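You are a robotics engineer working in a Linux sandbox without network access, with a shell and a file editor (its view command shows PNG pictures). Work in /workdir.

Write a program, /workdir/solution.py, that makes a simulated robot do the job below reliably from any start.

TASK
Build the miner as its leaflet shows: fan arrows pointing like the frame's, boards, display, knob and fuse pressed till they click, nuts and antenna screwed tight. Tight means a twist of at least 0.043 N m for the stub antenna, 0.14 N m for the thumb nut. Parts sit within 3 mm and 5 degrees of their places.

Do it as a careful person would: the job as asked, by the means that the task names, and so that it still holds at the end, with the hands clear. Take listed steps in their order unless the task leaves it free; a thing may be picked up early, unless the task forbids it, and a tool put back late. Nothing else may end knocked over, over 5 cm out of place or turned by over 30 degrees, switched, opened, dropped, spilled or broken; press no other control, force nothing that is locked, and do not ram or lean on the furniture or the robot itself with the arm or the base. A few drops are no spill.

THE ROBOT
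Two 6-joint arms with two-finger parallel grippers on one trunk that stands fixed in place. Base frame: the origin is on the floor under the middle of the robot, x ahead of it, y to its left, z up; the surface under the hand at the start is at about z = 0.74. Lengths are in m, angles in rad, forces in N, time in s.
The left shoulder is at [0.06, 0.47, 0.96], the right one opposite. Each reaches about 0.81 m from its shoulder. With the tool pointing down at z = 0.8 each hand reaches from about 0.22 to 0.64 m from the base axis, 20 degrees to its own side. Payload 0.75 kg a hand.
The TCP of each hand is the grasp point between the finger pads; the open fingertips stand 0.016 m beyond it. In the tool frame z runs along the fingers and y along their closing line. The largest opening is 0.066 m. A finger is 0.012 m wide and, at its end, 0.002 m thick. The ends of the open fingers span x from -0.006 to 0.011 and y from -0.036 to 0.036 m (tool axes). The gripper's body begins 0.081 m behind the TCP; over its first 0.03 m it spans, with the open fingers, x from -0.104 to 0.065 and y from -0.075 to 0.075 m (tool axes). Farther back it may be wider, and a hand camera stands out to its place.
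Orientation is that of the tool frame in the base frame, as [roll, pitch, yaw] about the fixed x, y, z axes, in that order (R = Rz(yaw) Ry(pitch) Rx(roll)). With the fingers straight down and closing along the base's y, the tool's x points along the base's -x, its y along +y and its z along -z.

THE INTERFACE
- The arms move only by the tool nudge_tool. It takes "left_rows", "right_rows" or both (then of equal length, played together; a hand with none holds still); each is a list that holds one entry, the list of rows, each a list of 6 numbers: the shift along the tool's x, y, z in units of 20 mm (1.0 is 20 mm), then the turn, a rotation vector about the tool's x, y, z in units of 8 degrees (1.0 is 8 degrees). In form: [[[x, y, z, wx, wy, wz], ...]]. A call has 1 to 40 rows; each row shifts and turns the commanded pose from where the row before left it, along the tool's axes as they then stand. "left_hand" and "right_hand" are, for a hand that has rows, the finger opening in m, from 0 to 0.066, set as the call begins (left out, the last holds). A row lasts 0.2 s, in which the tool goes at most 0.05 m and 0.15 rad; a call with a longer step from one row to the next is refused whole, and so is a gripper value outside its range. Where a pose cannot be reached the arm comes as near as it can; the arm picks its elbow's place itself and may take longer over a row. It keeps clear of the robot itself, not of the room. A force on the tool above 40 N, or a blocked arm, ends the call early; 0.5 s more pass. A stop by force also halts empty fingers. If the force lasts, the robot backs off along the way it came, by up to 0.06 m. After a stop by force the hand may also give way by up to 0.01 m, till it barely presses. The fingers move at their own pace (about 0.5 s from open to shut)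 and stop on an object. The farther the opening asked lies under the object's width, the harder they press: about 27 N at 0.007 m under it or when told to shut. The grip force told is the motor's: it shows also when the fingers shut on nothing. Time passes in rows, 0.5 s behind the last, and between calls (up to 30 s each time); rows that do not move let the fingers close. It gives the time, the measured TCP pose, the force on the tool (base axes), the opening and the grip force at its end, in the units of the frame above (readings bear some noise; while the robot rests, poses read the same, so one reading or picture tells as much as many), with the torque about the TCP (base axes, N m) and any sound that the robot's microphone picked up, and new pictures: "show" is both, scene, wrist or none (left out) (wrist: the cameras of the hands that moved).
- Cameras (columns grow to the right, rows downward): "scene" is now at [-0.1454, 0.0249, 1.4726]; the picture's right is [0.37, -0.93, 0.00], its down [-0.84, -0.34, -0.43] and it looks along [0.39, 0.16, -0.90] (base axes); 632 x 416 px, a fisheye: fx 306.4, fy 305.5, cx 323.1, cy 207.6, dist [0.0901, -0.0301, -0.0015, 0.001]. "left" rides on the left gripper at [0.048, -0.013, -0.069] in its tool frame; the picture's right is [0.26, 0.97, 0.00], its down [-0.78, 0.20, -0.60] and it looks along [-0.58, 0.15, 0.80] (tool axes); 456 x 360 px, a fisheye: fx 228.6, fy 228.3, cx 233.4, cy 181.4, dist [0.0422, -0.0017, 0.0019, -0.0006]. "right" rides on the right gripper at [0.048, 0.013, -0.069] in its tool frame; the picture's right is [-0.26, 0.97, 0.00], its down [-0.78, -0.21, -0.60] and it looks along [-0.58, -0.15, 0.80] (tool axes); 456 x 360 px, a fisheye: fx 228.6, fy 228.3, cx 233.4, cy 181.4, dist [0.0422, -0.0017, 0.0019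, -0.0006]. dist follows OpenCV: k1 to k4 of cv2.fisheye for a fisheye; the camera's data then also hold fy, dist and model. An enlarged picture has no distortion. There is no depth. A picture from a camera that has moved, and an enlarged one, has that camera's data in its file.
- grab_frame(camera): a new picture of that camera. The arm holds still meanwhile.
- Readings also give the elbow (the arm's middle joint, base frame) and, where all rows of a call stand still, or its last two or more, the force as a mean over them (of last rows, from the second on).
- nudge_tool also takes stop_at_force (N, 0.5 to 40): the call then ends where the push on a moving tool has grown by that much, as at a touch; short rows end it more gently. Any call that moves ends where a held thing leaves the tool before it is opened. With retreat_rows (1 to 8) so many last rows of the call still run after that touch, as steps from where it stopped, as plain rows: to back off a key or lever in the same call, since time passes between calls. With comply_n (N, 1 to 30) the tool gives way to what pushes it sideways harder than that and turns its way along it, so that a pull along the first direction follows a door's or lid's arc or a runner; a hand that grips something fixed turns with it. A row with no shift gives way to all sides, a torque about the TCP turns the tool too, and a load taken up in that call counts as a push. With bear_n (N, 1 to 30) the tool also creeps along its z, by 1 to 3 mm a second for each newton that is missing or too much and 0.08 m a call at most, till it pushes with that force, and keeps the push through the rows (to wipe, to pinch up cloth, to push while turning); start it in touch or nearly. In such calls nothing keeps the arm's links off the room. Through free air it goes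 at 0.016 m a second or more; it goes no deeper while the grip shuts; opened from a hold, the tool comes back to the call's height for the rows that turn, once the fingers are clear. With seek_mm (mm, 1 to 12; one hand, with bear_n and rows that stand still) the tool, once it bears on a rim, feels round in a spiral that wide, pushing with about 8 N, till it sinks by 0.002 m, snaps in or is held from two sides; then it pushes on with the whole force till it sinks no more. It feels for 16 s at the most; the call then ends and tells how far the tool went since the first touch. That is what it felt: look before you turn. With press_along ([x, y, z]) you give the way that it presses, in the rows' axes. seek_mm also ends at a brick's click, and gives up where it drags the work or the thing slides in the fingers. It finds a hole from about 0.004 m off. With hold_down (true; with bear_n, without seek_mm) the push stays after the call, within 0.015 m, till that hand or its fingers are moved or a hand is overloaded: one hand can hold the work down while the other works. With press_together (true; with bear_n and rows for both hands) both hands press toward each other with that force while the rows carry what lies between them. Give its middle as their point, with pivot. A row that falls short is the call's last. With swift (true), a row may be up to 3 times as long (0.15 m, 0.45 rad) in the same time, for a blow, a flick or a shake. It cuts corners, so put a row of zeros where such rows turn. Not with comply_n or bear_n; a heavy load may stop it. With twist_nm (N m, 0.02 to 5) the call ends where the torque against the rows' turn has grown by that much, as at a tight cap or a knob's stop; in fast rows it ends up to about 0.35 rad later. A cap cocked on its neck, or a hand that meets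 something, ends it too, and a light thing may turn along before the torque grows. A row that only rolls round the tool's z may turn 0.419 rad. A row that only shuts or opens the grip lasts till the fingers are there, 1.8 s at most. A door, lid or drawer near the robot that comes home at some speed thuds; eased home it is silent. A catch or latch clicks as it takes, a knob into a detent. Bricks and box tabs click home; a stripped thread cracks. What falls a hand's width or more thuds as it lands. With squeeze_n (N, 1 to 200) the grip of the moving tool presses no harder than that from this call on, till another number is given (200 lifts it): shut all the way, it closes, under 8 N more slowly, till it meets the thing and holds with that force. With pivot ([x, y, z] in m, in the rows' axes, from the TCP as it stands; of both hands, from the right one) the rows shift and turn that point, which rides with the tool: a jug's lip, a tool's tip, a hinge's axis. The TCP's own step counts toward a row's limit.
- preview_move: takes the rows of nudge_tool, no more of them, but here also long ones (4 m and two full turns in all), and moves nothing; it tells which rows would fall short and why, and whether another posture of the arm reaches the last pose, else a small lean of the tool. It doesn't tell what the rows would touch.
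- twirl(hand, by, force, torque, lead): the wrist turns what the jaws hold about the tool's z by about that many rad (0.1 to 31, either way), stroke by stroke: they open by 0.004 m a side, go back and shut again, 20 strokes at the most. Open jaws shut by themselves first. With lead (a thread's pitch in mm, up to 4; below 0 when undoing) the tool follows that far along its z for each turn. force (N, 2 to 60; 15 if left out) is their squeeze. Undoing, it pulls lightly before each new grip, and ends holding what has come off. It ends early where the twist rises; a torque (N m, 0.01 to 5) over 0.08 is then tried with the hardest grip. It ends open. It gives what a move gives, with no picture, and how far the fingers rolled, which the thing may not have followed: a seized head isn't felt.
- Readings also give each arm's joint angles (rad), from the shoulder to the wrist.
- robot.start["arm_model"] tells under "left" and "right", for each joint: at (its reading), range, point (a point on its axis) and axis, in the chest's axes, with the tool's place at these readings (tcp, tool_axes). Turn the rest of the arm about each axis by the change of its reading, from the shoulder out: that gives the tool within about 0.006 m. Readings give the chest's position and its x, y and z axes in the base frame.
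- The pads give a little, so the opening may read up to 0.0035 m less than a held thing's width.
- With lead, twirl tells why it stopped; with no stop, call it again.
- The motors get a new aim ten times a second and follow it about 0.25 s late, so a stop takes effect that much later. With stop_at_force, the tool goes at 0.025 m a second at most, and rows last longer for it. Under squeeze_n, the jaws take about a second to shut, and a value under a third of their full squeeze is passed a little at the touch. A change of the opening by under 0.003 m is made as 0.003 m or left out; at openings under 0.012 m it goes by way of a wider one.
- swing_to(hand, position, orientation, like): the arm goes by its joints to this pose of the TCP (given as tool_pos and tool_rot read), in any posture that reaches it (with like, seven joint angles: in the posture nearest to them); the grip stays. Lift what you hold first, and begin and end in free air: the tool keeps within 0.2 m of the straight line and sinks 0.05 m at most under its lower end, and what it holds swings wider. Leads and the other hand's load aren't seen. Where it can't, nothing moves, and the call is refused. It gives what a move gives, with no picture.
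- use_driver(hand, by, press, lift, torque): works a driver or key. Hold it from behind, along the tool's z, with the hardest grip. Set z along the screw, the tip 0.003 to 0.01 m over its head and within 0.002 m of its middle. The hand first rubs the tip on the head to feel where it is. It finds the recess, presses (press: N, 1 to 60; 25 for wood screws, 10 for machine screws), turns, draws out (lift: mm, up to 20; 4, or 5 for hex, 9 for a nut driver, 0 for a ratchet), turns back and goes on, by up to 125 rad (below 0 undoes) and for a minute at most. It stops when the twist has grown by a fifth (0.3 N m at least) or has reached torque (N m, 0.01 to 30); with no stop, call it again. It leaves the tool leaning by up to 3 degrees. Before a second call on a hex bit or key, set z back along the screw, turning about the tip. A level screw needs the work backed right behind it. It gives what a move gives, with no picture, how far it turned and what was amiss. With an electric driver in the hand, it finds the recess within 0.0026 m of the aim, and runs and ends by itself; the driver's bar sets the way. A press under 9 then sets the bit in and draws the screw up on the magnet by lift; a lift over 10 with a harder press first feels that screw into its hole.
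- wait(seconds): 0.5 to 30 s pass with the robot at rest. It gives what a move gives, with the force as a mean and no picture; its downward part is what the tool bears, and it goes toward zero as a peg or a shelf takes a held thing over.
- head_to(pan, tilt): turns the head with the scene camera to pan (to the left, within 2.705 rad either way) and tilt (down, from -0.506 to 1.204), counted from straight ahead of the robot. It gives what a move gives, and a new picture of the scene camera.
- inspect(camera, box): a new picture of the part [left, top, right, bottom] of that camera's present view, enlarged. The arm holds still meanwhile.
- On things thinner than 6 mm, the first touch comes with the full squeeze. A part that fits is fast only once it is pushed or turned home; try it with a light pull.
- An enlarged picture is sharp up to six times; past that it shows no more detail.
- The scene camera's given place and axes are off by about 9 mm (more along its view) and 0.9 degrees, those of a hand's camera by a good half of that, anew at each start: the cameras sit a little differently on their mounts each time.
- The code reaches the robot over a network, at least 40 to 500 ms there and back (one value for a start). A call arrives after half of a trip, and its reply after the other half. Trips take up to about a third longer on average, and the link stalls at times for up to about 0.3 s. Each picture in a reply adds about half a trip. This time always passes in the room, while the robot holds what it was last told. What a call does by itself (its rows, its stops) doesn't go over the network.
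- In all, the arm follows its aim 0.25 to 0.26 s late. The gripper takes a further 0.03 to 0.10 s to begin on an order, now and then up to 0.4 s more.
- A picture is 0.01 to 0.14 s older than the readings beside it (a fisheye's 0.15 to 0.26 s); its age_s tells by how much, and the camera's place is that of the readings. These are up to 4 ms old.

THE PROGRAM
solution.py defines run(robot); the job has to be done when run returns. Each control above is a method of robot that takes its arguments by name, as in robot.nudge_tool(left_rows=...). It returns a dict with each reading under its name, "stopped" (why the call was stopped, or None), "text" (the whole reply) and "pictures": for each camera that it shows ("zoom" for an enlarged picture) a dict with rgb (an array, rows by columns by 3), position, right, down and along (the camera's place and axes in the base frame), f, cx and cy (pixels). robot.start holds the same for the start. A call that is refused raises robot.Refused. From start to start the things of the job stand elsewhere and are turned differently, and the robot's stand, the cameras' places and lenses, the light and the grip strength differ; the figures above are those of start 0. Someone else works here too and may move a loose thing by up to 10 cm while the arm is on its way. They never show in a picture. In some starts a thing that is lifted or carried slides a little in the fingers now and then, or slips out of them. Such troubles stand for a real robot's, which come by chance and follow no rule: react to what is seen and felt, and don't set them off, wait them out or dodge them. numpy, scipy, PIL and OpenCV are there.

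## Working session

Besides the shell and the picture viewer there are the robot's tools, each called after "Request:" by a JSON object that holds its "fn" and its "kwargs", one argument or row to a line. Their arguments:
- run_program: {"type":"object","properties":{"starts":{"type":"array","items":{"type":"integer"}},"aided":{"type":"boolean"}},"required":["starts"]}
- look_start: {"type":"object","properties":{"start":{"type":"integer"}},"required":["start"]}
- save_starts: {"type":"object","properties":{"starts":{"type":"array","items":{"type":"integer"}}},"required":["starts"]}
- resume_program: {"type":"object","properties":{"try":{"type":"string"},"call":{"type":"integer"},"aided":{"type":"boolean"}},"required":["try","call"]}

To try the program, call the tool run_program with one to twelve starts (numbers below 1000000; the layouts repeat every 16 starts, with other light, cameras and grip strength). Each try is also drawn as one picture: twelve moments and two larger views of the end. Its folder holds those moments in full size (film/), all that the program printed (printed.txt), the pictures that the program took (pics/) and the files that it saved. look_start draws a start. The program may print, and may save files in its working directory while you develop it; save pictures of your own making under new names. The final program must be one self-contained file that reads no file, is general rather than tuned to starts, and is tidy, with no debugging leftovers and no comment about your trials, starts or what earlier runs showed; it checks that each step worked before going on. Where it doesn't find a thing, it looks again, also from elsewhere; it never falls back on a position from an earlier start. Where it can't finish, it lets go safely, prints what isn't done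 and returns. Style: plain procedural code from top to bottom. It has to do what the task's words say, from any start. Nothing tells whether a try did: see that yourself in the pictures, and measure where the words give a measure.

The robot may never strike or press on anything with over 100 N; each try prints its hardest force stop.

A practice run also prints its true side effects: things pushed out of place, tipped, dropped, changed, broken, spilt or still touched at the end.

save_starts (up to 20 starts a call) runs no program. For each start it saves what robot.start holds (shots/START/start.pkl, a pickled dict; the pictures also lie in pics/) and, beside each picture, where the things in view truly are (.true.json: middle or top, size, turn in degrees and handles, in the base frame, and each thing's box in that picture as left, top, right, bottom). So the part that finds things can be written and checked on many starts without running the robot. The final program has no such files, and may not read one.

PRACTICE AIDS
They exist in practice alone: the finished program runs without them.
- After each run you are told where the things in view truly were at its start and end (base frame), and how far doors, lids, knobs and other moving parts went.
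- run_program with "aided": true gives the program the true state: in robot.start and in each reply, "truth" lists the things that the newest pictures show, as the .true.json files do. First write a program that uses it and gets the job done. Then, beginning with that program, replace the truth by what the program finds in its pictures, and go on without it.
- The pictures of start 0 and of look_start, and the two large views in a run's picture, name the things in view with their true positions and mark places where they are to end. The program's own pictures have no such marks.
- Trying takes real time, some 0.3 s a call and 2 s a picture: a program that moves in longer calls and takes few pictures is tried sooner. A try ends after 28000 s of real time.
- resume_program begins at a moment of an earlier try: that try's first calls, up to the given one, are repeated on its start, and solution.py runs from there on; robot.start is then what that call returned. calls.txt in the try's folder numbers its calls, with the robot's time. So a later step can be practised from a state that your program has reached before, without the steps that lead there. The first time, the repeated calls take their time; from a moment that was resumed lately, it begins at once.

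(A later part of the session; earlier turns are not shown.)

```bash
cd /workdir && cat src/80_job.py src/72_choose.py
```

```text
# ---------------------------------------------------------------- the job

COVERS = ("deck", "control board")


def carry_out(job, plan):
    if not np.isfinite(plan.cost):
        raise Trouble("no hand can take the part where it has to go")
    log('PLAN', plan.thing.name, plan.arm.name, 'grasp', plan.grasp, 'cost', round(plan.cost, 1), plan.thing.T[:2, 3], None if plan.spot is None else plan.spot[:2, 3])  #D
    job.surveyed = False
    if plan.thing.state == "loose":
        pick(job, plan)
    if plan.spot is None:
        fit_part(job, plan)
    else:
        set_down(job, plan.arm, plan.spot)


def aside_plan(job, thing, reserved=()):
    """The easiest way to put a thing where it is handy and in nobody's way."""
    return ferry_plan(job, thing, resting_spots(thing.kind), onward_costs(job, thing, (0, 0)), reserved)


def lying_on(job, thing):
    above = apply(thing.T, thing.kind.dots) + np.arange(2, 30, 3)[:, None, None] * MM * UP
    return [t for name in COVERS for t in loose(job, name)
            if t is not thing and thing.name != "deck" and distances(above, [(t.model, t.T)]).min() < 1 * MM]


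def hindrances(job, name):
    """The loose parts that may hide or hem in the parts of this sort, the likeliest first."""
    if not loose(job, name):
        return [t for cover_name in COVERS for t in loose(job, cover_name) if on_table(t.kind, t.T) is t.T]
    dots = np.vstack([apply(t.T, t.kind.dots) for t in loose(job, name)])
    movable = [t for t in job.things if t.state == "loose" and t.name != name and t.kind and t.kind.rests]
    gaps = [distances(dots, [(t.model, t.T)]).min() for t in movable]
    return [t for part in loose(job, name) for t in lying_on(job, part)] + [movable[i] for i in np.argsort(gaps) if gaps[i] < 45 * MM]


def next_plan(job, name):
    """The next move toward fitting a part of this sort. Things are set down only on a table that has just been surveyed."""
    for held in [arm.held for arm in job.arms if arm.held]:
        return best_plan(job, [held]) if held.name == name else aside_plan(job, held)
    if not loose(job, name) and job.surveyed:
        look_around(job, name)
    free = [t for t in loose(job, name) if t.rack is miner(job)[0]] or [t for t in loose(job, name) if not lying_on(job, t)]
    plan = best_plan(job, free) if free else Record(cost=np.inf)
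    if not job.surveyed and (np.isinf(plan.cost) or plan.spot is not None):
        survey(job)
        return next_plan(job, name)
    for thing in hindrances(job, name):
        if np.isinf(plan.cost):
            plan = aside_plan(job, thing, [(t.model, t.T) for t in [thing]])
    if np.isinf(plan.cost):
        raise Trouble(("no hand can take the %s to its place" if loose(job, name) else "a %s is not to be found") % name)
    return plan


def free_racks(job):
    """Draws a rack away from the robot's stand if the fingers could not get at all that is in it."""
    for rack in [t for t in racks(job) if len(racked(job, t)) > 1]:
        parts = racked(job, rack)
        lacks = STAND.high[0] + 37 * MM - min(t.T[0, 3] for t in parts)
        if lacks > 0:
            shifts = min(lacks + 6 * MM, 32 * MM) * np.array([(1, y, 0) for y in (0, 0.5, -0.5, 0.9, -0.9)])
            room = footprint_room(table_map(obstacles(job, [rack] + parts)[1:]), rack.model, shifted(rack.T, shifts))
            plan = easiest_pick(job, max(parts, key=lambda t: t.T[0, 3]))
            log('DRAW', rack.name, shifts[np.minimum(room, 10 * MM).argmax()] / MM, room / MM)  #D
            draw_rack(job, plan, shifts[np.minimum(room, 10 * MM).argmax()])


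def find_frame(job):
    for held in [arm.held for arm in job.arms if arm.held]:
        carry_out(job, aside_plan(job, held))
    if not job.surveyed:
        survey(job)
    look_around(job, "frame")
    if lacking(job, "frame"):
        raise Trouble("the frame is not to be found")
    return loose(job, "frame")[0]


def get_ready(job):
    """Learns the errors of arms and cameras, and then takes stock of the table."""
    frame = find_frame(job)
    for arm in job.arms:
        sight_fingers(job, arm)
    learn_errors(job, frame, 9)
    job.things = [frame]
    survey(job)
    for name in RACKED:
        look_around(job, name)
    stage(job, 'ready')  #D


def set_up_frame(job):
    """Brings the frame to where both hands reach it, first clearing that place."""
    frame = find_frame(job)
    free_racks(job)
    place, done = work_place(job, frame), []
    for thing in [t for part in place.first for t in lying_on(job, part) + [part]]:
        if not any(thing is t for t in done):
            carry_out(job, aside_plan(job, thing, [(MINER, place.T)]))
            done.append(thing)
    if place.new:
        carry_out(job, ferry_plan(job, frame, place.T[None], lambda spots, scene: np.zeros(1)))
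    if norm((frame.T - landmark(job, job.mark))[:3, 3]) > 20 * MM:
        learn_errors(job, frame, 4)
    frame.state = "fitted"
    stage(job, 'frame')  #D


def fit_all(job, k):
    while free_seats(job, k):
        carry_out(job, next_plan(job, k.name))
        stage(job, k.name.replace(' ', ''))  #D


def get_clear(job):
    """Takes the hands up from whatever they are at, opening those that pinch something without carrying it."""
    for arm in job.arms:
        if not arm.held and arm.squeeze > 5 and arm.opening > 0.35:
            set_fingers(job, arm, arm.opening + 10, rows=3)
        if not arm.sure:
            glide(job, arm, arm.goal)
        lift_clear(job, arm, 0)


def persevere(job, step, *arguments):
    """Does a step of the job. After each mishap it gets clear, takes a fresh look at the table and goes on from there."""
    for attempt in range(7):
        try:
            if attempt:
                get_clear(job)
                survey(job)
            return step(job, *arguments)
        except Trouble as trouble:
            job.trouble = str(trouble)
            log('TROUBLE', trouble); stage(job, 'trouble')  #D
    raise Stuck(job.trouble)


def withdraw(job):
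    """Sets down what the hands hold and parks them. If there is no way to do that, they just open."""
    try:
        get_clear(job)
        for held in [arm.held for arm in job.arms if arm.held]:
            carry_out(job, aside_plan(job, held))
        park(job)
    except (Trouble, job.robot.Refused):
        for arm in job.arms:
            set_fingers(job, arm, arm.opening + 12)


def run(robot):
    job = new_job(robot)
    try:
        persevere(job, get_ready)
        persevere(job, set_up_frame)
        for k in list(KINDS.values())[1:]:
            persevere(job, fit_all, k)
    except (Stuck, robot.Refused) as reason:
        print("Stopped:", reason)
        log('STUCK', reason)  #D
    withdraw(job)
    undone = ["%s (%d)" % (k.name, len(free_seats(job, k))) for k in KINDS.values() if free_seats(job, k)]
    print("Not fitted: " + ", ".join(undone) if undone else "The miner is built.")
# ---------------------------------------------------------------- choosing hand, grasp and place

FERRY_COST = 5.0
CELL, CORNER = 2 * MM, np.array([0.0, -0.8])


def strain(arm, T):
    """How awkward it is to hold the tool at the poses T; infinite where the arm cannot."""
    q = posture(arm, T)
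    lean, spare = np.arccos(np.clip(-T[..., 2, 2], -1, 1)), leeway(arm, q)
    cost = (lean / (25 * DEG)) ** 2 + (np.maximum(0.95 - q[..., 2], 0) / 0.33) ** 2 + (np.maximum(0.2 - spare, 0) / 0.15) ** 2
    return np.where(spare > 0.02, cost, np.inf)


def least_opening(width):
    return np.clip(width + 7, 13, 66)


def hold_costs(arm, k, places, above, scene=None, usable=True):
    """The cost of each grasp (columns) of a part at each place (rows) and `above` it, with its room in the scene."""
    cost = np.full((len(places), len(k.grasps)), np.inf)
    for g in np.flatnonzero(usable & ((places[:, 2, :3] @ k.grasps[:, :3, 2].T).min(0) < -0.4)):
        T = places @ k.grasps[g]
        cost[:, g] = strain(arm, np.array([T, raised(T, above)])).max(0)
    for width in np.unique(k.widths) if scene is not None else ():
        i, g = np.nonzero(np.isfinite(cost) & (k.widths == width))
        if len(i):
            room = hand_room(arm, places[i] @ k.grasps[g], least_opening(width), scene)
            cost[i, g] += np.where(room > 0.1 * MM, (np.maximum(3 * MM - room, 0) / (3 * MM)) ** 2, np.inf)
    return cost + 2.0 * ~k.fine


def clearance(thing):
    """How high over its grasp the hand has to be for the fingertips to pass over a thing."""
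    return (thing.model.high[2] - (thing.kind.grasps[0] @ FINGERTIPS)[2, 3]) / MM + 20


SKEWS = np.array([0, 18, -18, 36, -36]) * DEG


def starts(thing):
    """The turns in which a thing can be taken. A small one may also be taken askew, as it swings round between the fingers."""
    k = thing.kind
    if thing.rack or len(k.turns) > 2 or norm(k.model.high - k.model.low) > 0.1:
        return k.turns
    pivots = (thing.T @ k.turns @ k.grasps[0] @ FINGERTIPS)[:, :3, 3]
    return np.concatenate([inv(thing.T) @ pose(pivots, rz(a)) @ pose(-pivots) @ thing.T @ k.turns for a in SKEWS])


def failures(arm, k):
    """How often each grasp has failed. They count against it, so that a new try goes differently."""
    return np.array([arm.failed[k.name, g] for g in range(len(k.grasps))])


def pick_costs(job, arm, thing, scene=None):
    """The cost of each grasp (columns) of a thing in each of its starts (rows)."""
    k = thing.kind
    if thing.state == "held":
        return np.where((np.arange(len(k.grasps)) == arm.grasp) & (arm.held is thing), 0, np.inf)[None]
    scene = obstacles(job, [thing]) if scene is None else scene
    costs = hold_costs(arm, k, thing.T @ starts(thing), clearance(thing), scene)
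    skews = np.abs(SKEWS[np.arange(len(costs)) // len(k.turns), None])
    costs += np.where((skews > 0) & (k.widths > 12), np.inf, skews / (5 * DEG))
    return costs + 2 * failures(arm, k)


def seat_costs(arm, k, seats, scene=None):
    """The cost of each grasp (last axis) in each turn of a part on each of the seats."""
    places = raised(seats[:, None] @ k.turns, k.drop)
    usable = k.fine & ((k.twist == 0) | (k.grasps[:, 2, 2] < -0.999))
    cost = hold_costs(arm, k, places.reshape(-1, 4, 4), k.depth + 14, scene, usable).reshape(len(seats), len(k.turns), -1)
    if k.twist and len(k.turns) > 2:
        cost += np.abs(STROKE - arm.side * posture(arm, places[:, :, None] @ k.grasps)[..., 5]) / 2
    return cost


def free_seats(job, k):
    taken = [t.place for t in fitted(job, k.name)]
    return [n for n in range(len(k.seats)) if n not in taken]


def seat_options(job, arm, thing):
    k = thing.kind
    seats = fitted(job, k.base)[0].T @ k.seats[free_seats(job, k)]
    return seat_costs(arm, k, seats, obstacles(job, [thing])) + failures(arm, k)


def easiest_pick(job, thing):
    costs = np.array([pick_costs(job, arm, thing) for arm in job.arms])
    arm, start, g = np.unravel_index(costs.argmin(), costs.shape)
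    if np.isinf(costs.min()):
        raise Trouble("no hand can take the %s" % thing.name)
    return Record(thing=thing, arm=job.arms[arm], grasp=g, start=starts(thing)[start])


def direct_plan(job, thing):
    """The easiest way to take a thing to a seat in one go."""
    plans = []
    for arm in job.arms:
        picks, seats = pick_costs(job, arm, thing), seat_options(job, arm, thing)
        g = (picks.min(0) + 1.5 * seats.min((0, 1))).argmin()
        place, turned = np.unravel_index(seats[..., g].argmin(), seats.shape[:2])
        plans.append(Record(thing=thing, arm=arm, grasp=g, cost=picks[:, g].min() + 1.5 * seats[..., g].min(),
                            start=starts(thing)[picks[:, g].argmin()], spot=None,
                            place=free_seats(job, thing.kind)[place], turned=thing.kind.turns[turned]))
    return min(plans, key=lambda p: p.cost)


def table_map(scene):
    """How far each cell of the table is from the things of a scene."""
    free = np.ones((500, 800), np.uint8)
    for m, T in scene:
        cells = np.round((apply(T, m.outline)[:, :2] - CORNER) / CELL).astype(np.int32)
        cv2.fillConvexPoly(free, cv2.convexHull(cells[:, ::-1].copy()), 0)
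    return cv2.distanceTransform(free, cv2.DIST_L2, 5) * CELL


def footprint_room(table, m, places):
    sides = [np.linspace(a, b, int((b - a) / (12 * MM)) + 2) for a, b in zip(m.low, m.high)]
    points = np.array(np.meshgrid(sides[0], sides[1], sides[2][[0, -1]])).reshape(3, -1).T
    cells = np.round((carried(places, points)[..., :2] - CORNER) / CELL).astype(int)
    return table[tuple(np.moveaxis(np.clip(cells, 0, np.array(table.shape) - 1), -1, 0))].min(-1)


def table_spots(xs, ys, turns):
    x, y, yaw = (a.ravel() for a in np.meshgrid(xs, ys, np.arange(turns) * 2 * np.pi / turns))
    return pose(np.c_[x, y, np.full(len(x), TABLE)], rz(yaw))


@lru_cache(None)
def off_table(side, name, level):
    """Which grasps of a part keep the hand off the table. `level` is that row of the part's pose which gives heights."""
    hands = (hand_dots(side, round(least_opening(width))) for width in KINDS[name].widths)
    return np.array([(apply(G, dots) @ level[:3] + level[3] - extra).min() > TABLE + 0.1 * MM
                     for G, (dots, extra) in zip(KINDS[name].grasps, hands)])


def spot_costs(arm, thing, spots, scene=None):
    """The cost of each grasp (columns) of a thing on each spot (rows) of the table, which is taken as bare without a scene."""
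    return hold_costs(arm, thing.kind, spots, clearance(thing), scene, off_table(arm.side, thing.name, tuple(spots[0, 2].round(5))))


def ferry_plan(job, thing, spots, later, reserved=()):
    """The easiest way to set a thing down on one of the spots; later(spots, scene) is what each will cost afterwards."""
    k, scene = thing.kind, obstacles(job, [thing]) + list(reserved)
    room = footprint_room(table_map(scene), k.model, spots)
    spots, room = spots[room > 14 * MM], room[room > 14 * MM]
    options = []
    if len(spots):
        awkward = (np.maximum(55 * MM - room, 0) / (25 * MM)) ** 2 + 2 * norm(spots[:, :2, 3] - thing.T[:2, 3])
        extra = later(spots, None) + awkward
        for arm in job.arms:
            picks = pick_costs(job, arm, thing)
            options += [(c, n, arm, picks) for n, c in enumerate((picks.min(0) + spot_costs(arm, thing, spots)).min(1) + extra)]
    best = Record(cost=np.inf)
    for least, n, arm, picks in sorted(options, key=lambda o: o[0])[:150]:
        if least >= best.cost - 0.3:
            break
        spot = spots[n:n + 1]
        cost = picks.min(0) + spot_costs(arm, thing, spot, scene)[0] + later(spot, scene) + awkward[n]
        if cost.min() < best.cost:
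            g = cost.argmin()
            best = Record(thing=thing, arm=arm, grasp=g, start=starts(thing)[picks[:, g].argmin()], spot=spot[0], cost=cost[g])
    return best


def resting_spots(k):
    spots = table_spots(np.arange(0.25, 0.56, 0.025), np.arange(-0.45, 0.46, 0.03), 12)
    return spots @ k.rests[0] if k.rests else spots[:0]


def onward_costs(job, thing, seats):
    """Tells what it costs to take a thing from a spot onward, given the cost of each grasp there for each arm."""
    return lambda spots, scene: np.min([(spot_costs(arm, thing, spots, scene) + 1.5 * seat).min(1)
                                        for arm, seat in zip(job.arms, seats)], axis=0)


def best_plan(job, things):
    """The easiest next move toward fitting one of these things: straight to a seat, or to a handier spot first."""
    plan = min((direct_plan(job, thing) for thing in things), key=lambda p: p.cost)
    for thing in things if plan.cost > FERRY_COST else ():
        seats = [seat_options(job, arm, thing).min((0, 1)) for arm in job.arms]
        ferry = ferry_plan(job, thing, resting_spots(thing.kind), onward_costs(job, thing, seats))
        ferry.cost += FERRY_COST
        plan = min(plan, ferry, key=lambda p: p.cost)
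    return plan


def seats_on_frame(k):
    return k.seats if k.base == "frame" else seats_on_frame(KINDS[k.base])[0] @ k.seats


def work_costs(job, places):
    """How hard the whole job would be with the frame at each of these places."""
    total = np.zeros(len(places))
    for k in list(KINDS.values())[1:]:
        seats = (places[:, None] @ seats_on_frame(k)).reshape(-1, 4, 4)
        plain = Record(**{**vars(k), "turns": k.turns[:2]})
        costs = 1.5 * np.stack([seat_costs(arm, plain, seats).min(1).reshape(len(places), len(k.seats), -1) for arm in job.arms], 2)
        picks = [np.array([pick_costs(job, arm, t, []).min(0) for arm in job.arms]) for t in job.things if t.kind is k]
        picks += [np.array([[FERRY_COST], [0.0]])] * (len(k.seats) - len(picks))
        each = [(costs + (np.minimum(p, p.min() + FERRY_COST + 1) if k.rests else p)).min((2, 3)) for p in picks]
        total += np.min([sum(np.minimum(e[:, n], 100) for e, n in zip(each, order))
                         for order in permutations(range(len(k.seats)))], axis=0)
    return total


MINER = model([box(BLACK, -85, 85, -45, 45, 0, 100)])


def can_take(job, thing, scene):
    return any(np.isfinite(pick_costs(job, arm, thing, scene)).any() for arm in job.arms)


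def work_place(job, frame):
    """Where the frame is best built on, and the loose parts that have to be moved first. Its own place is the first in line."""
    parts = [t for t in job.things if t is not frame and t.kind and t.kind.rests]
    fixed = obstacles(job, parts + [frame])
    places = table_spots(np.arange(0.26, 0.47, 0.02), np.arange(-0.08, 0.17, 0.02), 24)
    places = np.r_[frame.T[None], places[footprint_room(table_map(fixed), FRAME, places) > 20 * MM]]
    room = footprint_room(table_map(fixed), FRAME, places)
    near = np.array([footprint_room(table_map([(t.model, t.T)]), FRAME, places) < 30 * MM for t in parts]).reshape(-1, len(places))
    near[:, 0] = False
    picks = [pick_costs(job, arm, frame).min(0) for arm in job.arms]
    least = work_costs(job, places) + (np.maximum(45 * MM - room, 0) / (15 * MM)) ** 2 + 4 * near.sum(0)
    least[1:] += 3 + np.min([(p + spot_costs(arm, frame, places[1:])).min(1) for arm, p in zip(job.arms, picks)], axis=0)
    best = Record(cost=np.inf)
    for n in np.argsort(least)[:60]:
        if least[n] >= best.cost:
            break
        if n and np.isinf([p + spot_costs(arm, frame, places[n:n + 1], fixed) for arm, p in zip(job.arms, picks)]).all():
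            continue
        first = [t for t, flags in zip(parts, near) if flags[n] or not can_take(job, t, job.scenery + [(MINER, places[n])])]
        stuck = [t for t in first if not can_take(job, t, job.scenery + [(FRAME, frame.T)])]
        cost = least[n] + 4 * (len(first) - near[:, n].sum()) + 50 * len(stuck)
        if cost < best.cost:
            best = Record(cost=cost, T=places[n], new=n > 0, first=first)
    log('work place', best.T[:2, 3], heading(best.T) / DEG, best.cost, 'stay', least[0], [t.name for t in best.first])  #D
    return best
```

```bash
cd /workdir && cat src/75_handle.py
```

```text
# ---------------------------------------------------------------- picking up and setting down

def look_at(job, arm, thing):
    """Where a loose thing is, by the camera of the hand that is over it."""
    k = thing.kind
    height, level = (1.5, 0.7) if thing.rack or on_table(k, thing.T) is not thing.T else (3.5, 6)
    shot, T = shoot(job, arm.eye, apply(thing.T, thing.model.outline), 9), thing.T
    for slack in (12, 4) if shot else ():
        item = sought(thing.model, T, spread((slack / 2, slack / 2, height), (level, level, slack / 2)), slack)
        locate(job, arm, [shot], [item], known_things(job, [thing]))
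        T = item.T
        if slack < 5 and item.score > 0.33 + 0.1 * min(norm(item.step[:3]) / MM, 1):
            turned = T @ at(R=rz(np.pi))
            return turned if k.name == "fan" and fits_better(shot, k.model, T, turned, hands(job)) else T
    forget(job, thing)
    shot = shoot(job, arm.eye, thing.T[:3, 3], 120)
    if shot:
        add_missing(job, sort_colours(shot))
    raise Trouble("the %s is not where it was" % k.name)


def widest_opening(job, arm, T, width, most=20):
    """How wide the fingers are best opened about a thing at the tool pose T."""
    scene = obstacles(job)
    openings = [min(o, 66) for o in np.linspace(width + most, least_opening(width), 5)]
    rooms = [distances(carried(T, hand_dots(arm.side, round(o))[0]), scene).min() for o in openings]
    return next(o for o, room in zip(openings, rooms) if room > min(4 * MM, max(rooms) - 0.3 * MM))


def way_out(T):
    """The direction nearest to straight up in which the fingers slide off a thing."""
    return unit(UP - T[2, 1] * T[:3, 1])


def descend(job, arm, T, height, opening):
    """Brings the open fingers down round a thing to the tool pose T, after lining them up `height` over it."""
    way, tips = way_out(T), FINGERTIPS[:3, 3] + np.array([[-10, 0, 0], [10, 0, 0]]) * MM
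    line(job, arm, shifted(T, (height + 10) * MM * way), opening=opening)
    arm.bias = np.zeros(6)
    arrive(job, arm, shifted(T, height * MM * way), tips, 1.2)
    for k in range(3):
        glide(job, arm, posture(arm, moved(T, arm.bias)))
        aside, over = lack(arm, T, tips)
        log('    descend', k, round(over, 1), round(aside, 1))  #D
        if k == 2 or (aside < 1.6 and -1.2 < over < 0.9):
            return
        arm.bias = np.clip(arm.bias + 0.8 * gap(tool(arm), T), -MOST_BIAS, MOST_BIAS)
        nudge(job, arm, height * way)


def take_hold(job, plan):
    """Brings a hand to a loose thing and shuts the fingers on it."""
    arm, thing, k = plan.arm, plan.thing, plan.thing.kind
    grasp, width, height = k.grasps[plan.grasp], k.widths[plan.grasp], clearance(thing)
    T = thing.T @ plan.start @ grasp
    over = posture(arm, shifted(T, height * MM * way_out(T)))
    make_way(job, arm, [over, posture(arm, T)])
    travel(job, arm, over, calm=True, opening=widest_opening(job, arm, true_tool(arm, over), width, 45))
    seen = look_at(job, arm, thing)
    shift = gap(thing.T, seen)
    if thing.rack:
        move_group([thing.rack] + racked(job, thing.rack), shifted(thing.rack.T, shift[:3]))
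    thing.T = on_table(k, seen)
    if len(k.turns) > 2:
        seen = pose(seen[:3, 3], rz(-shift[5]) @ thing.T[:3, :3])
    elif thing.rack:
        seen = pose(seen[:3, 3], rz(heading(seen)))
    T = seen @ plan.start @ grasp
    if norm(shift[3:]) > 45 * DEG or np.isinf(strain(arm, T)):
        raise Trouble("the %s lies otherwise than it seemed to" % k.name)
    skew = abs(np.sin(heading(plan.start))) * (len(k.turns) <= 2)
    opening = widest_opening(job, arm, shifted(T, (thing.T - seen)[:3, 3]), width + 24 * skew)
    descend(job, arm, T, height - 15, opening)
    actual = gap(pose(), inv(T) @ tool(arm))
    set_fingers(job, arm, 0)
    log('  gripped', k.name, round(arm.opening, 1), 'of', width, arm.squeeze, mmdeg(actual))  #D
    if not max(width - 4.5, 0.35) < arm.opening < width + 1.5:
        let_go(job, arm, opening, height)
        raise Trouble("the fingers missed the %s" % k.name)
    arm.width, arm.grasp, arm.grip = width, plan.grasp, inv(grasp @ moved(pose(), actual * (1, 0, 1, 0, 1, 0)))


def pick(job, plan):
    arm, thing = plan.arm, plan.thing
    arm.failed[thing.name, plan.grasp] += 1
    take_hold(job, plan)
    arm.failed[thing.name, plan.grasp] -= 1
    arm.held, thing.state, thing.rack = thing, "held", None
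    lift_clear(job, arm, 38)


def lift_clear(job, arm, least):
    """Raises a hand straight up, by `least` millimetres or as much more as it takes to be free."""
    heights = np.arange(least, 125, 12)
    postures = posture(arm, raised(true_tool(arm, arm.goal), heights))
    room = np.where(leeway(arm, postures) > -0.05, np.minimum(arm_room(job, arm, postures), 9 * MM), -np.inf)
    if heights[room.argmax()]:
        line(job, arm, raised(true_tool(arm, arm.goal), heights[room.argmax()]), pace=6)


def draw_rack(job, plan, shift):
    """Slides a rack over the table by one of the parts that stand in it."""
    arm, rack = plan.arm, plan.thing.rack
    take_hold(job, plan)
    start = tool(arm)
    line(job, arm, shifted(true_tool(arm, arm.goal), shift), pace=2.5)
    move_group([rack] + racked(job, rack), shifted(rack.T, (tool(arm) - start)[:3, 3]))
    let_go(job, arm, least_opening(arm.width), clearance(plan.thing))


def let_go(job, arm, opening, height):
    arm.held = None
    set_fingers(job, arm, opening, rows=3)
    line(job, arm, shifted(tool(arm), height * MM * way_out(tool(arm))), pace=6)


def in_hand(arm, looseness=1):
    doubt = spread((2 * looseness, 1, 2 * looseness), (1, 3 * looseness, 1), tool(arm)[:3, :3])
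    return sought(arm.held.model, tool(arm) @ arm.grip, doubt, 6 * looseness)


def set_down(job, arm, spot):
    thing = arm.held
    over = posture(arm, raised(spot, 28) @ inv(arm.grip))
    make_way(job, arm, [over, posture(arm, spot @ inv(arm.grip))])
    travel(job, arm, over, pace=1.0, calm=True)
    part = in_hand(arm)
    shots = [shoot(job, eye, apply(part.T, thing.model.outline)) for eye in (arm.eye, job.head)]
    locate(job, arm, [s for s in shots if s], [part])
    if part.score > 0.4:
        arm.grip = inv(tool(arm)) @ part.T
    T = spot @ inv(arm.grip)
    sunk = max(0, (true_tool(arm, arm.goal) - tool(arm))[2, 3] / MM)
    line(job, arm, raised(T, 6 + sunk), raised(T, sunk - 4), pace=4)
    line(job, arm, raised(T, -3), pace=2)
    thing.T, thing.state = pose((*(tool(arm) @ arm.grip)[:2, 3], spot[2, 3]), spot[:3, :3]), "loose"
    let_go(job, arm, widest_opening(job, arm, T, arm.width, 14), clearance(thing))


# ---------------------------------------------------------------- fitting a part

def measure(job, work, part, slack):
    """Looks at a part and at its seat with all three cameras. Gives the part's pose on the seat."""
    k, base = work.thing.kind, work.base
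    mouth = raised(work.local @ work.seat, min(k.depth, max(0, (part.T - work.local @ work.seat)[2, 3] / MM)))
    points = np.vstack([apply(part.T, k.model.outline), apply(mouth, k.model.outline[::2])])
    shots = [shoot(job, eye, points, 26) for eye in (other(job, work.arm).eye, job.head, work.arm.eye)]
    others = [t for t in miner(job) if t is not work.thing]
    whole = model([s for t in others if t is base or t.kind.base == base.name for s in placed(t.model, inv(base.T) @ t.T)])
    around = [(t.model, t.T) for t in others if t is not base and t.kind.base != base.name]
    target = sought(whole, base.T, spread((slack / 3, slack / 3, 1), (0.3, 0.3, slack / 6)), slack)
    for _ in range(2):
        locate(job, work.arm, [s for s in shots if s], [part, target], around)
        if max(norm(item.step[:3]) / MM + norm(item.step[3:]) / DEG for item in (part, target)) < 2.5:
            break
        part.slack = target.slack = 3
    job.doubt = 4 if target.score > 0.36 else 10
    if target.score <= 0.36:
        raise Trouble("the %s is not where it was" % base.name)
    move_group(miner(job), target.T @ inv(base.on_frame))
    work.local = target.T
    return inv(work.local @ work.seat) @ part.T


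def measure_held(job, work):
    """Finds how the part sits in the hand, where it may have slid, and gives its pose on the seat."""
    arm, k = work.arm, work.thing.kind
    for looseness in (1, 3):
        part = in_hand(arm, looseness)
        placed_at = measure(job, work, part, job.doubt)
        if part.score > 0.5:
            break
    if part.score < 0.33:
        raise Trouble("the %s is not seen in the hand" % k.name)
    log('  grip change', mmdeg(gap(pose(), inv(tool(arm) @ arm.grip) @ part.T)), 'on seat', mmdeg(gap(pose(), placed_at)))  #D
    if len(k.turns) > 2:
        upright = (tool(arm) @ arm.grip)[:3, :3]
        turned = log_rot(upright.T @ part.T[:3, :3])
        part.T = pose(part.T[:3, 3], upright @ exp_rot(turned * (1, 1, 0) * (norm(turned[:2]) > 3 * DEG)))
    arm.grip = inv(tool(arm)) @ part.T
    return placed_at


def over_seat(work, mm):
    """The tool pose that holds the part so high over its seat."""
    return raised(work.local @ work.seat, mm) @ inv(work.arm.grip)


def pin_errors(k, placed_at):
    """How far the worst pin is beside its place, and how high the highest is over it, in millimetres."""
    error = (apply(placed_at, k.pins) - k.pins) / MM
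    return norm(error[:, :2]).max(), error[:, 2].max()


def has_entered(k, placed_at):
    aside, height = pin_errors(k, placed_at)
    log('  poked', aside, height - k.depth)  #D
    return aside < min(1.8, 0.2 + 0.8 * (k.depth - height)) and height < k.depth - 0.8


def dip_in(job, work, offset):
    """Lines the held part up over its seat and dips it in gently. Tells whether it is seen to have entered."""
    arm, k = work.arm, work.thing.kind
    gripping = k.push and k.depth < 20
    dip = 1.5 if gripping else 4.5 if k.depth > 20 else 3
    T = shifted(over_seat(work, k.depth + 2.5), offset)
    arrive(job, arm, T, apply(arm.grip, k.pins), 0.5)
    nudge(job, arm, ((T - tool(arm))[2, 3] / MM - 2.5 - dip) * UP)
    if gripping:
        bear(job, arm, arm.q, -9 * UP, rest=2)
    log('  poke', offset / MM, pin_errors(k, inv(work.local @ work.seat) @ tool(arm) @ arm.grip), arm.force)  #D
    return has_entered(k, measure_held(job, work))


def goes_home(job, work):
    """Takes a part that has entered down to its seat, unless it is screwed there. Tells whether it got there."""
    k = work.thing.kind
    if k.twist:
        return True
    rest = lower(job, work, k.drop)
    return rest < 9 and press(job, work) if k.push else rest < 2.4


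def insert(job, work):
    """Puts the held part in, feeling round for the place if it does not go in where it is seen to belong.

    If it enters but keeps stopping short, it is left there to be taken in another grasp."""
    arm, thing, k = work.arm, work.thing, work.thing.kind
    arm.bias, balks = np.zeros(6), 0
    for attempt, radius in enumerate((0, 0, 0, 0, 0.8, 0.8, 0.8, 1.2, 1.2, 1.5, 1.5)):
        entered = dip_in(job, work, radius * MM * rz(2.4 * attempt)[0])
        if entered and goes_home(job, work):
            return
        balks += entered
        if entered and balks > 1 and has_entered(k, measure_held(job, work)):
            thing.T, thing.state, thing.rack = work.base.T @ inv(work.local) @ tool(arm) @ arm.grip, "loose", miner(job)[0]
            let_go(job, arm, least_opening(arm.width), max(clearance(thing), 40))
            break
        line(job, arm, raised(true_tool(arm, arm.goal), (over_seat(work, k.depth + 7) - tool(arm))[2, 3] / MM), pace=5, calm=entered)
        if entered:
            measure_held(job, work)
    arm.failed[k.name, arm.grasp] += 3
    raise Trouble("the %s does not go in" % k.name)


def lower(job, work, height):
    """Slides the held part down in its guides. Gives how much it lacks of being `height` over its seat."""
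    arm = work.arm
    while True:
        left = (tool(arm) - over_seat(work, height))[2, 3] / MM
        step = min(left, 22)
        if left < 0.6:
            return left
        glide(job, arm, posture(arm, moved(over_seat(work, height + left - step - 0.5), arm.bias)))
        rest = (tool(arm) - over_seat(work, height))[2, 3] / MM
        log('  lower', round(left, 1), '->', round(rest, 1), mmdeg(gap(over_seat(work, height), tool(arm))), arm.force)  #D
        if step == left or rest > left - step + 5:
            return rest


def press(job, work):
    """Pushes down, harder and harder, till it clicks. Tells whether it has."""
    arm, q = work.arm, work.arm.q.copy()
    for force in np.arange(10, work.thing.kind.push + 1, 6):
        sunk = posture(arm, raised(true_tool(arm, q), (tool(arm) - true_tool(arm, q))[2, 3] / MM))
        stopped = bear(job, arm, sunk, -force * UP, rest=2)["stopped"]
        log('  press', force, mmdeg(gap(true_tool(arm, q), tool(arm))), arm.force, job.clicks > work.clicks)  #D
        if stopped or job.clicks > work.clicks:
            break
    if arm.sure:
        arm.goal, arm.lead = posture(arm, raised(true_tool(arm, q), (tool(arm) - true_tool(arm, q))[2, 3] / MM)), np.zeros(6)
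        bear(job, arm, arm.goal, 0 * UP)
    return job.clicks > work.clicks


def rolled(arm, q, angle):
    """The posture q with the wrist at `angle`, counted in the direction that tightens a thread."""
    return np.r_[q[:5], -arm.side * angle]


def hold_down(job, arm, work, busy):
    """Sets a hand's shut fingers on the deck, away from the seat, so that the miner cannot slide or turn.

    Tells whether there was room for that."""
    spots = [(x, y, 2) for x in (-76, -50, 0, 50, 76) for y in (-36, -12, 12)] + [(x, 30, 27.9) for x in (-26, 26)]
    spots = apply(work.local, np.array(spots) * MM)
    n, yaw, lean = (a.ravel() for a in np.meshgrid(range(len(spots)), np.arange(0, 360, 20) * DEG, np.arange(-45, 46, 15) * DEG))
    T = pose(spots[n] + 5 * MM * np.abs(np.sin(lean))[:, None] * UP, pointing_down(yaw, lean)) @ inv(FINGERTIPS)
    cost = np.maximum(strain(arm, T), strain(arm, raised(T, 30))) + (0.15 / norm(spots[n] - (work.local @ work.seat)[:3, 3])) ** 2
    away = norm((T @ at(z=-120))[:, :2, 3] - (work.local @ work.seat)[:2, 3])
    order = [i for i in np.argsort(cost) if np.isfinite(cost[i]) and away[i] > 0.15]
    for first in range(0, len(order), 40):
        batch = T[order[first:first + 40]]
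        room = arm_room(job, arm, posture(arm, raised(batch, 10)), 0, busy)
        for press_at in batch[room > 7 * MM][:2]:
            log('  hold down', (inv(work.local) @ press_at @ FINGERTIPS)[:3, 3] / MM, press_at[:3, 2], room.max() / MM, first)  #D
            set_fingers(job, arm, 0, rows=2)
            over = posture(arm, raised(press_at, 30))
            if passes(job, arm, over) or (passes(job, arm, PARKED) and passes(job, arm, over)):
                glide(job, arm, posture(arm, raised(press_at, 6)))
                glide(job, arm, posture(arm, raised(press_at, -2)))
                bear(job, arm, arm.q, -12 * UP)
                return True
    log('  NO HELPER')  #D
    passes(job, arm, PARKED)
    return False


def on_thread(work, place):
    """The pose of the part that is being screwed down, on the upright axis through `place`."""
    k = work.thing.kind
    return raised(pose((*place[:2, 3], (work.local @ work.seat)[2, 3])), max(k.run - work.turned, 0) * k.pitch / (2 * np.pi))


def round_thread(work, place, angle):
    """The tool pose that holds that part with the wrist at `angle`."""
    yaw = heading(true_tool(work.arm, rolled(work.arm, work.arm.q, angle)))
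    return on_thread(work, place) @ at(R=rz(yaw)) @ work.thing.kind.grasps[0]


def grip_again(job, work, angle):
    """Lets go of a part that is on its thread, turns the wrist back to `angle` and takes it again. Gives its pose."""
    arm, k = work.arm, work.thing.kind
    for attempt in range(3):
        part = sought(k.model, on_thread(work, tool(arm) @ arm.grip), spread((3, 3, 0.7 + attempt), 0.3), 8 + 4 * attempt)
        set_fingers(job, arm, arm.width + 16, rows=2)
        shots = [shoot(job, eye, apply(part.T, k.model.outline), 14) for eye in (arm.eye, job.head)[:attempt + 1]]
        locate(job, arm, [s for s in shots if s], [part])
        if part.score < 0.35:
            continue
        height = (part.T - work.local @ work.seat)[2, 3] / MM
        if height > 2:
            work.turned = min(work.turned, k.run - (height - 2) * 2 * np.pi / k.pitch)
        T = round_thread(work, part.T, angle)
        log('    nut off home', (part.T - work.local @ work.seat)[:3, 3] / MM)  #D
        glide(job, arm, posture(arm, moved(T, arm.bias)))
        aside, over = lack(arm, T, FINGERTIPS[None, :3, 3])
        if aside > 1.5 or not -1.5 < over < 2:
            arrive(job, arm, T, FINGERTIPS[None, :3, 3], 1.2)
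        set_fingers(job, arm, 0, rows=3)
        arm.grip = inv(k.grasps[0])
        if arm.opening > arm.width - 3:
            return part.T
    raise Trouble("the %s is not on its thread" % k.name)


def turn_on(job, work, place, step):
    """Turns the gripped part on by an angle, about the upright through `place`. Gives the twist that the wrist then feels."""
    arm = work.arm
    work.turned += step
    glide(job, arm, posture(arm, moved(raised(round_thread(work, place, step - arm.side * arm.goal[5]), -1), arm.bias)))
    log('    turned', round(work.turned, 1), arm.twist, arm.opening, arm.force)  #D
    return arm.twist


def spin_down(job, work):
    """Turns the part as far as the wrist goes or the thread surely runs free, and notes the twist of that."""
    step = min(STROKE + work.arm.side * work.arm.goal[5], work.thing.kind.run - 2 - work.turned)
    pieces = int(step / 2) + 1
    work.idle += [turn_on(job, work, work.local @ work.seat, step / pieces) for _ in range(pieces)]


def tighten(job, work, place):
    """Turns the part on in a few short steps. Tells whether it has resisted, till the pads slipped round it or nearly so."""
    arm, twists = work.arm, []
    while len(twists) < 6 and arm.sure and arm.opening > arm.width - 2.4:
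        twists.append(turn_on(job, work, place, 0.45))
        rise = np.interp(work.turned - work.thing.kind.run, (6, 16), (0.07, 0.02))
        if len(twists) > 2 and np.mean(twists[-3:]) > np.clip(np.median(work.idle), 0.04, 0.08) + rise:
            return True
    return False


def screw(job, work):
    """Turns a part down its thread till it has resisted the hardest grip twice running."""
    arm, k, helper = work.arm, work.thing.kind, other(job, work.arm)
    sweep = [rolled(arm, arm.q, angle) for angle in np.linspace(-STROKE, STROKE, 9)]
    make_way(job, arm, sweep)
    work.turned, work.idle, firm = 0.0, [0.05], 0
    arm.held = None
    forget(job, work.thing)
    spin_down(job, work)
    holding = hold_down(job, helper, work, sweep)
    stage(job, 'held', work)  #D
    for _ in range(30):
        if holding and not helper.sure:
            glide(job, helper, helper.goal)
            bear(job, helper, helper.q, -12 * UP)
        if work.turned < k.run - 2.4:
            grip_again(job, work, -STROKE)
            spin_down(job, work)
        else:
            firm = firm + 1 if tighten(job, work, grip_again(job, work, -1.4)) else 0
        if firm == 2:
            break
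    set_fingers(job, arm, arm.width + 16, rows=2)
    nudge(job, helper, 30 * UP)
    if firm < 2:
        raise Stuck("the %s does not get tight" % k.name)
    job.things.append(work.thing)


def leave_fitted(job, work):
    """Lets go of a part on its seat and looks whether it stays there."""
    arm, thing, k = work.arm, work.thing, work.thing.kind
    thing.T, thing.on_frame = work.base.T @ work.seat, work.base.on_frame @ work.seat
    thing.state, thing.place, thing.rack = "fitted", work.place, miner(job)[0]
    let_go(job, arm, widest_opening(job, arm, thing.T @ inv(arm.grip), arm.width, 12), max(clearance(thing), 40))
    top = k.pins * (1, 1, 0) + k.model.high * UP
    for slack in (7, 3):
        part = sought(k.model, work.local @ work.seat, spread(slack / 3, 2), slack)
        placed_at = measure(job, work, part, 10 if k.twist else 4)
        log('  FITTED' if slack > 3 else '  again', k.name, mmdeg(gap(pose(), placed_at)), round(part.score, 2))  #D
        off = norm(apply(placed_at, top) - top).max() / MM
        if k.push or k.twist or (part.score > 0.45 and off < 3 + thing.refits):
            return
        if slack > 3:
            first = part
    if first.score > 0.45:
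        thing.T, thing.state, thing.refits = first.T, "loose", thing.refits + 1
        raise Trouble("the %s does not sit right" % k.name)


def fit_part(job, plan):
    arm, thing, k = plan.arm, plan.thing, plan.thing.kind
    base = fitted(job, k.base)[0]
    work = Record(arm=arm, thing=thing, base=base, local=base.T, place=plan.place, seat=k.seats[plan.place] @ plan.turned)
    busy = [posture(arm, over_seat(work, mm)) for mm in (k.depth + 12, 0, k.depth / 2, k.depth + 40)]
    make_way(job, arm, busy)
    travel(job, arm, posture(arm, over_seat(work, k.depth + 30)), pace=1.0, rest=0)
    line(job, arm, over_seat(work, k.depth + 14), pace=5, calm=True)
    watch(job, other(job, arm), apply(raised(work.local @ work.seat, k.depth + 5), k.pins), busy)
    work.clicks = job.clicks
    stage(job, 'hover', work)  #D
    measure_held(job, work)
    insert(job, work)
    if k.twist:
        screw(job, work)
    leave_fitted(job, work)
```

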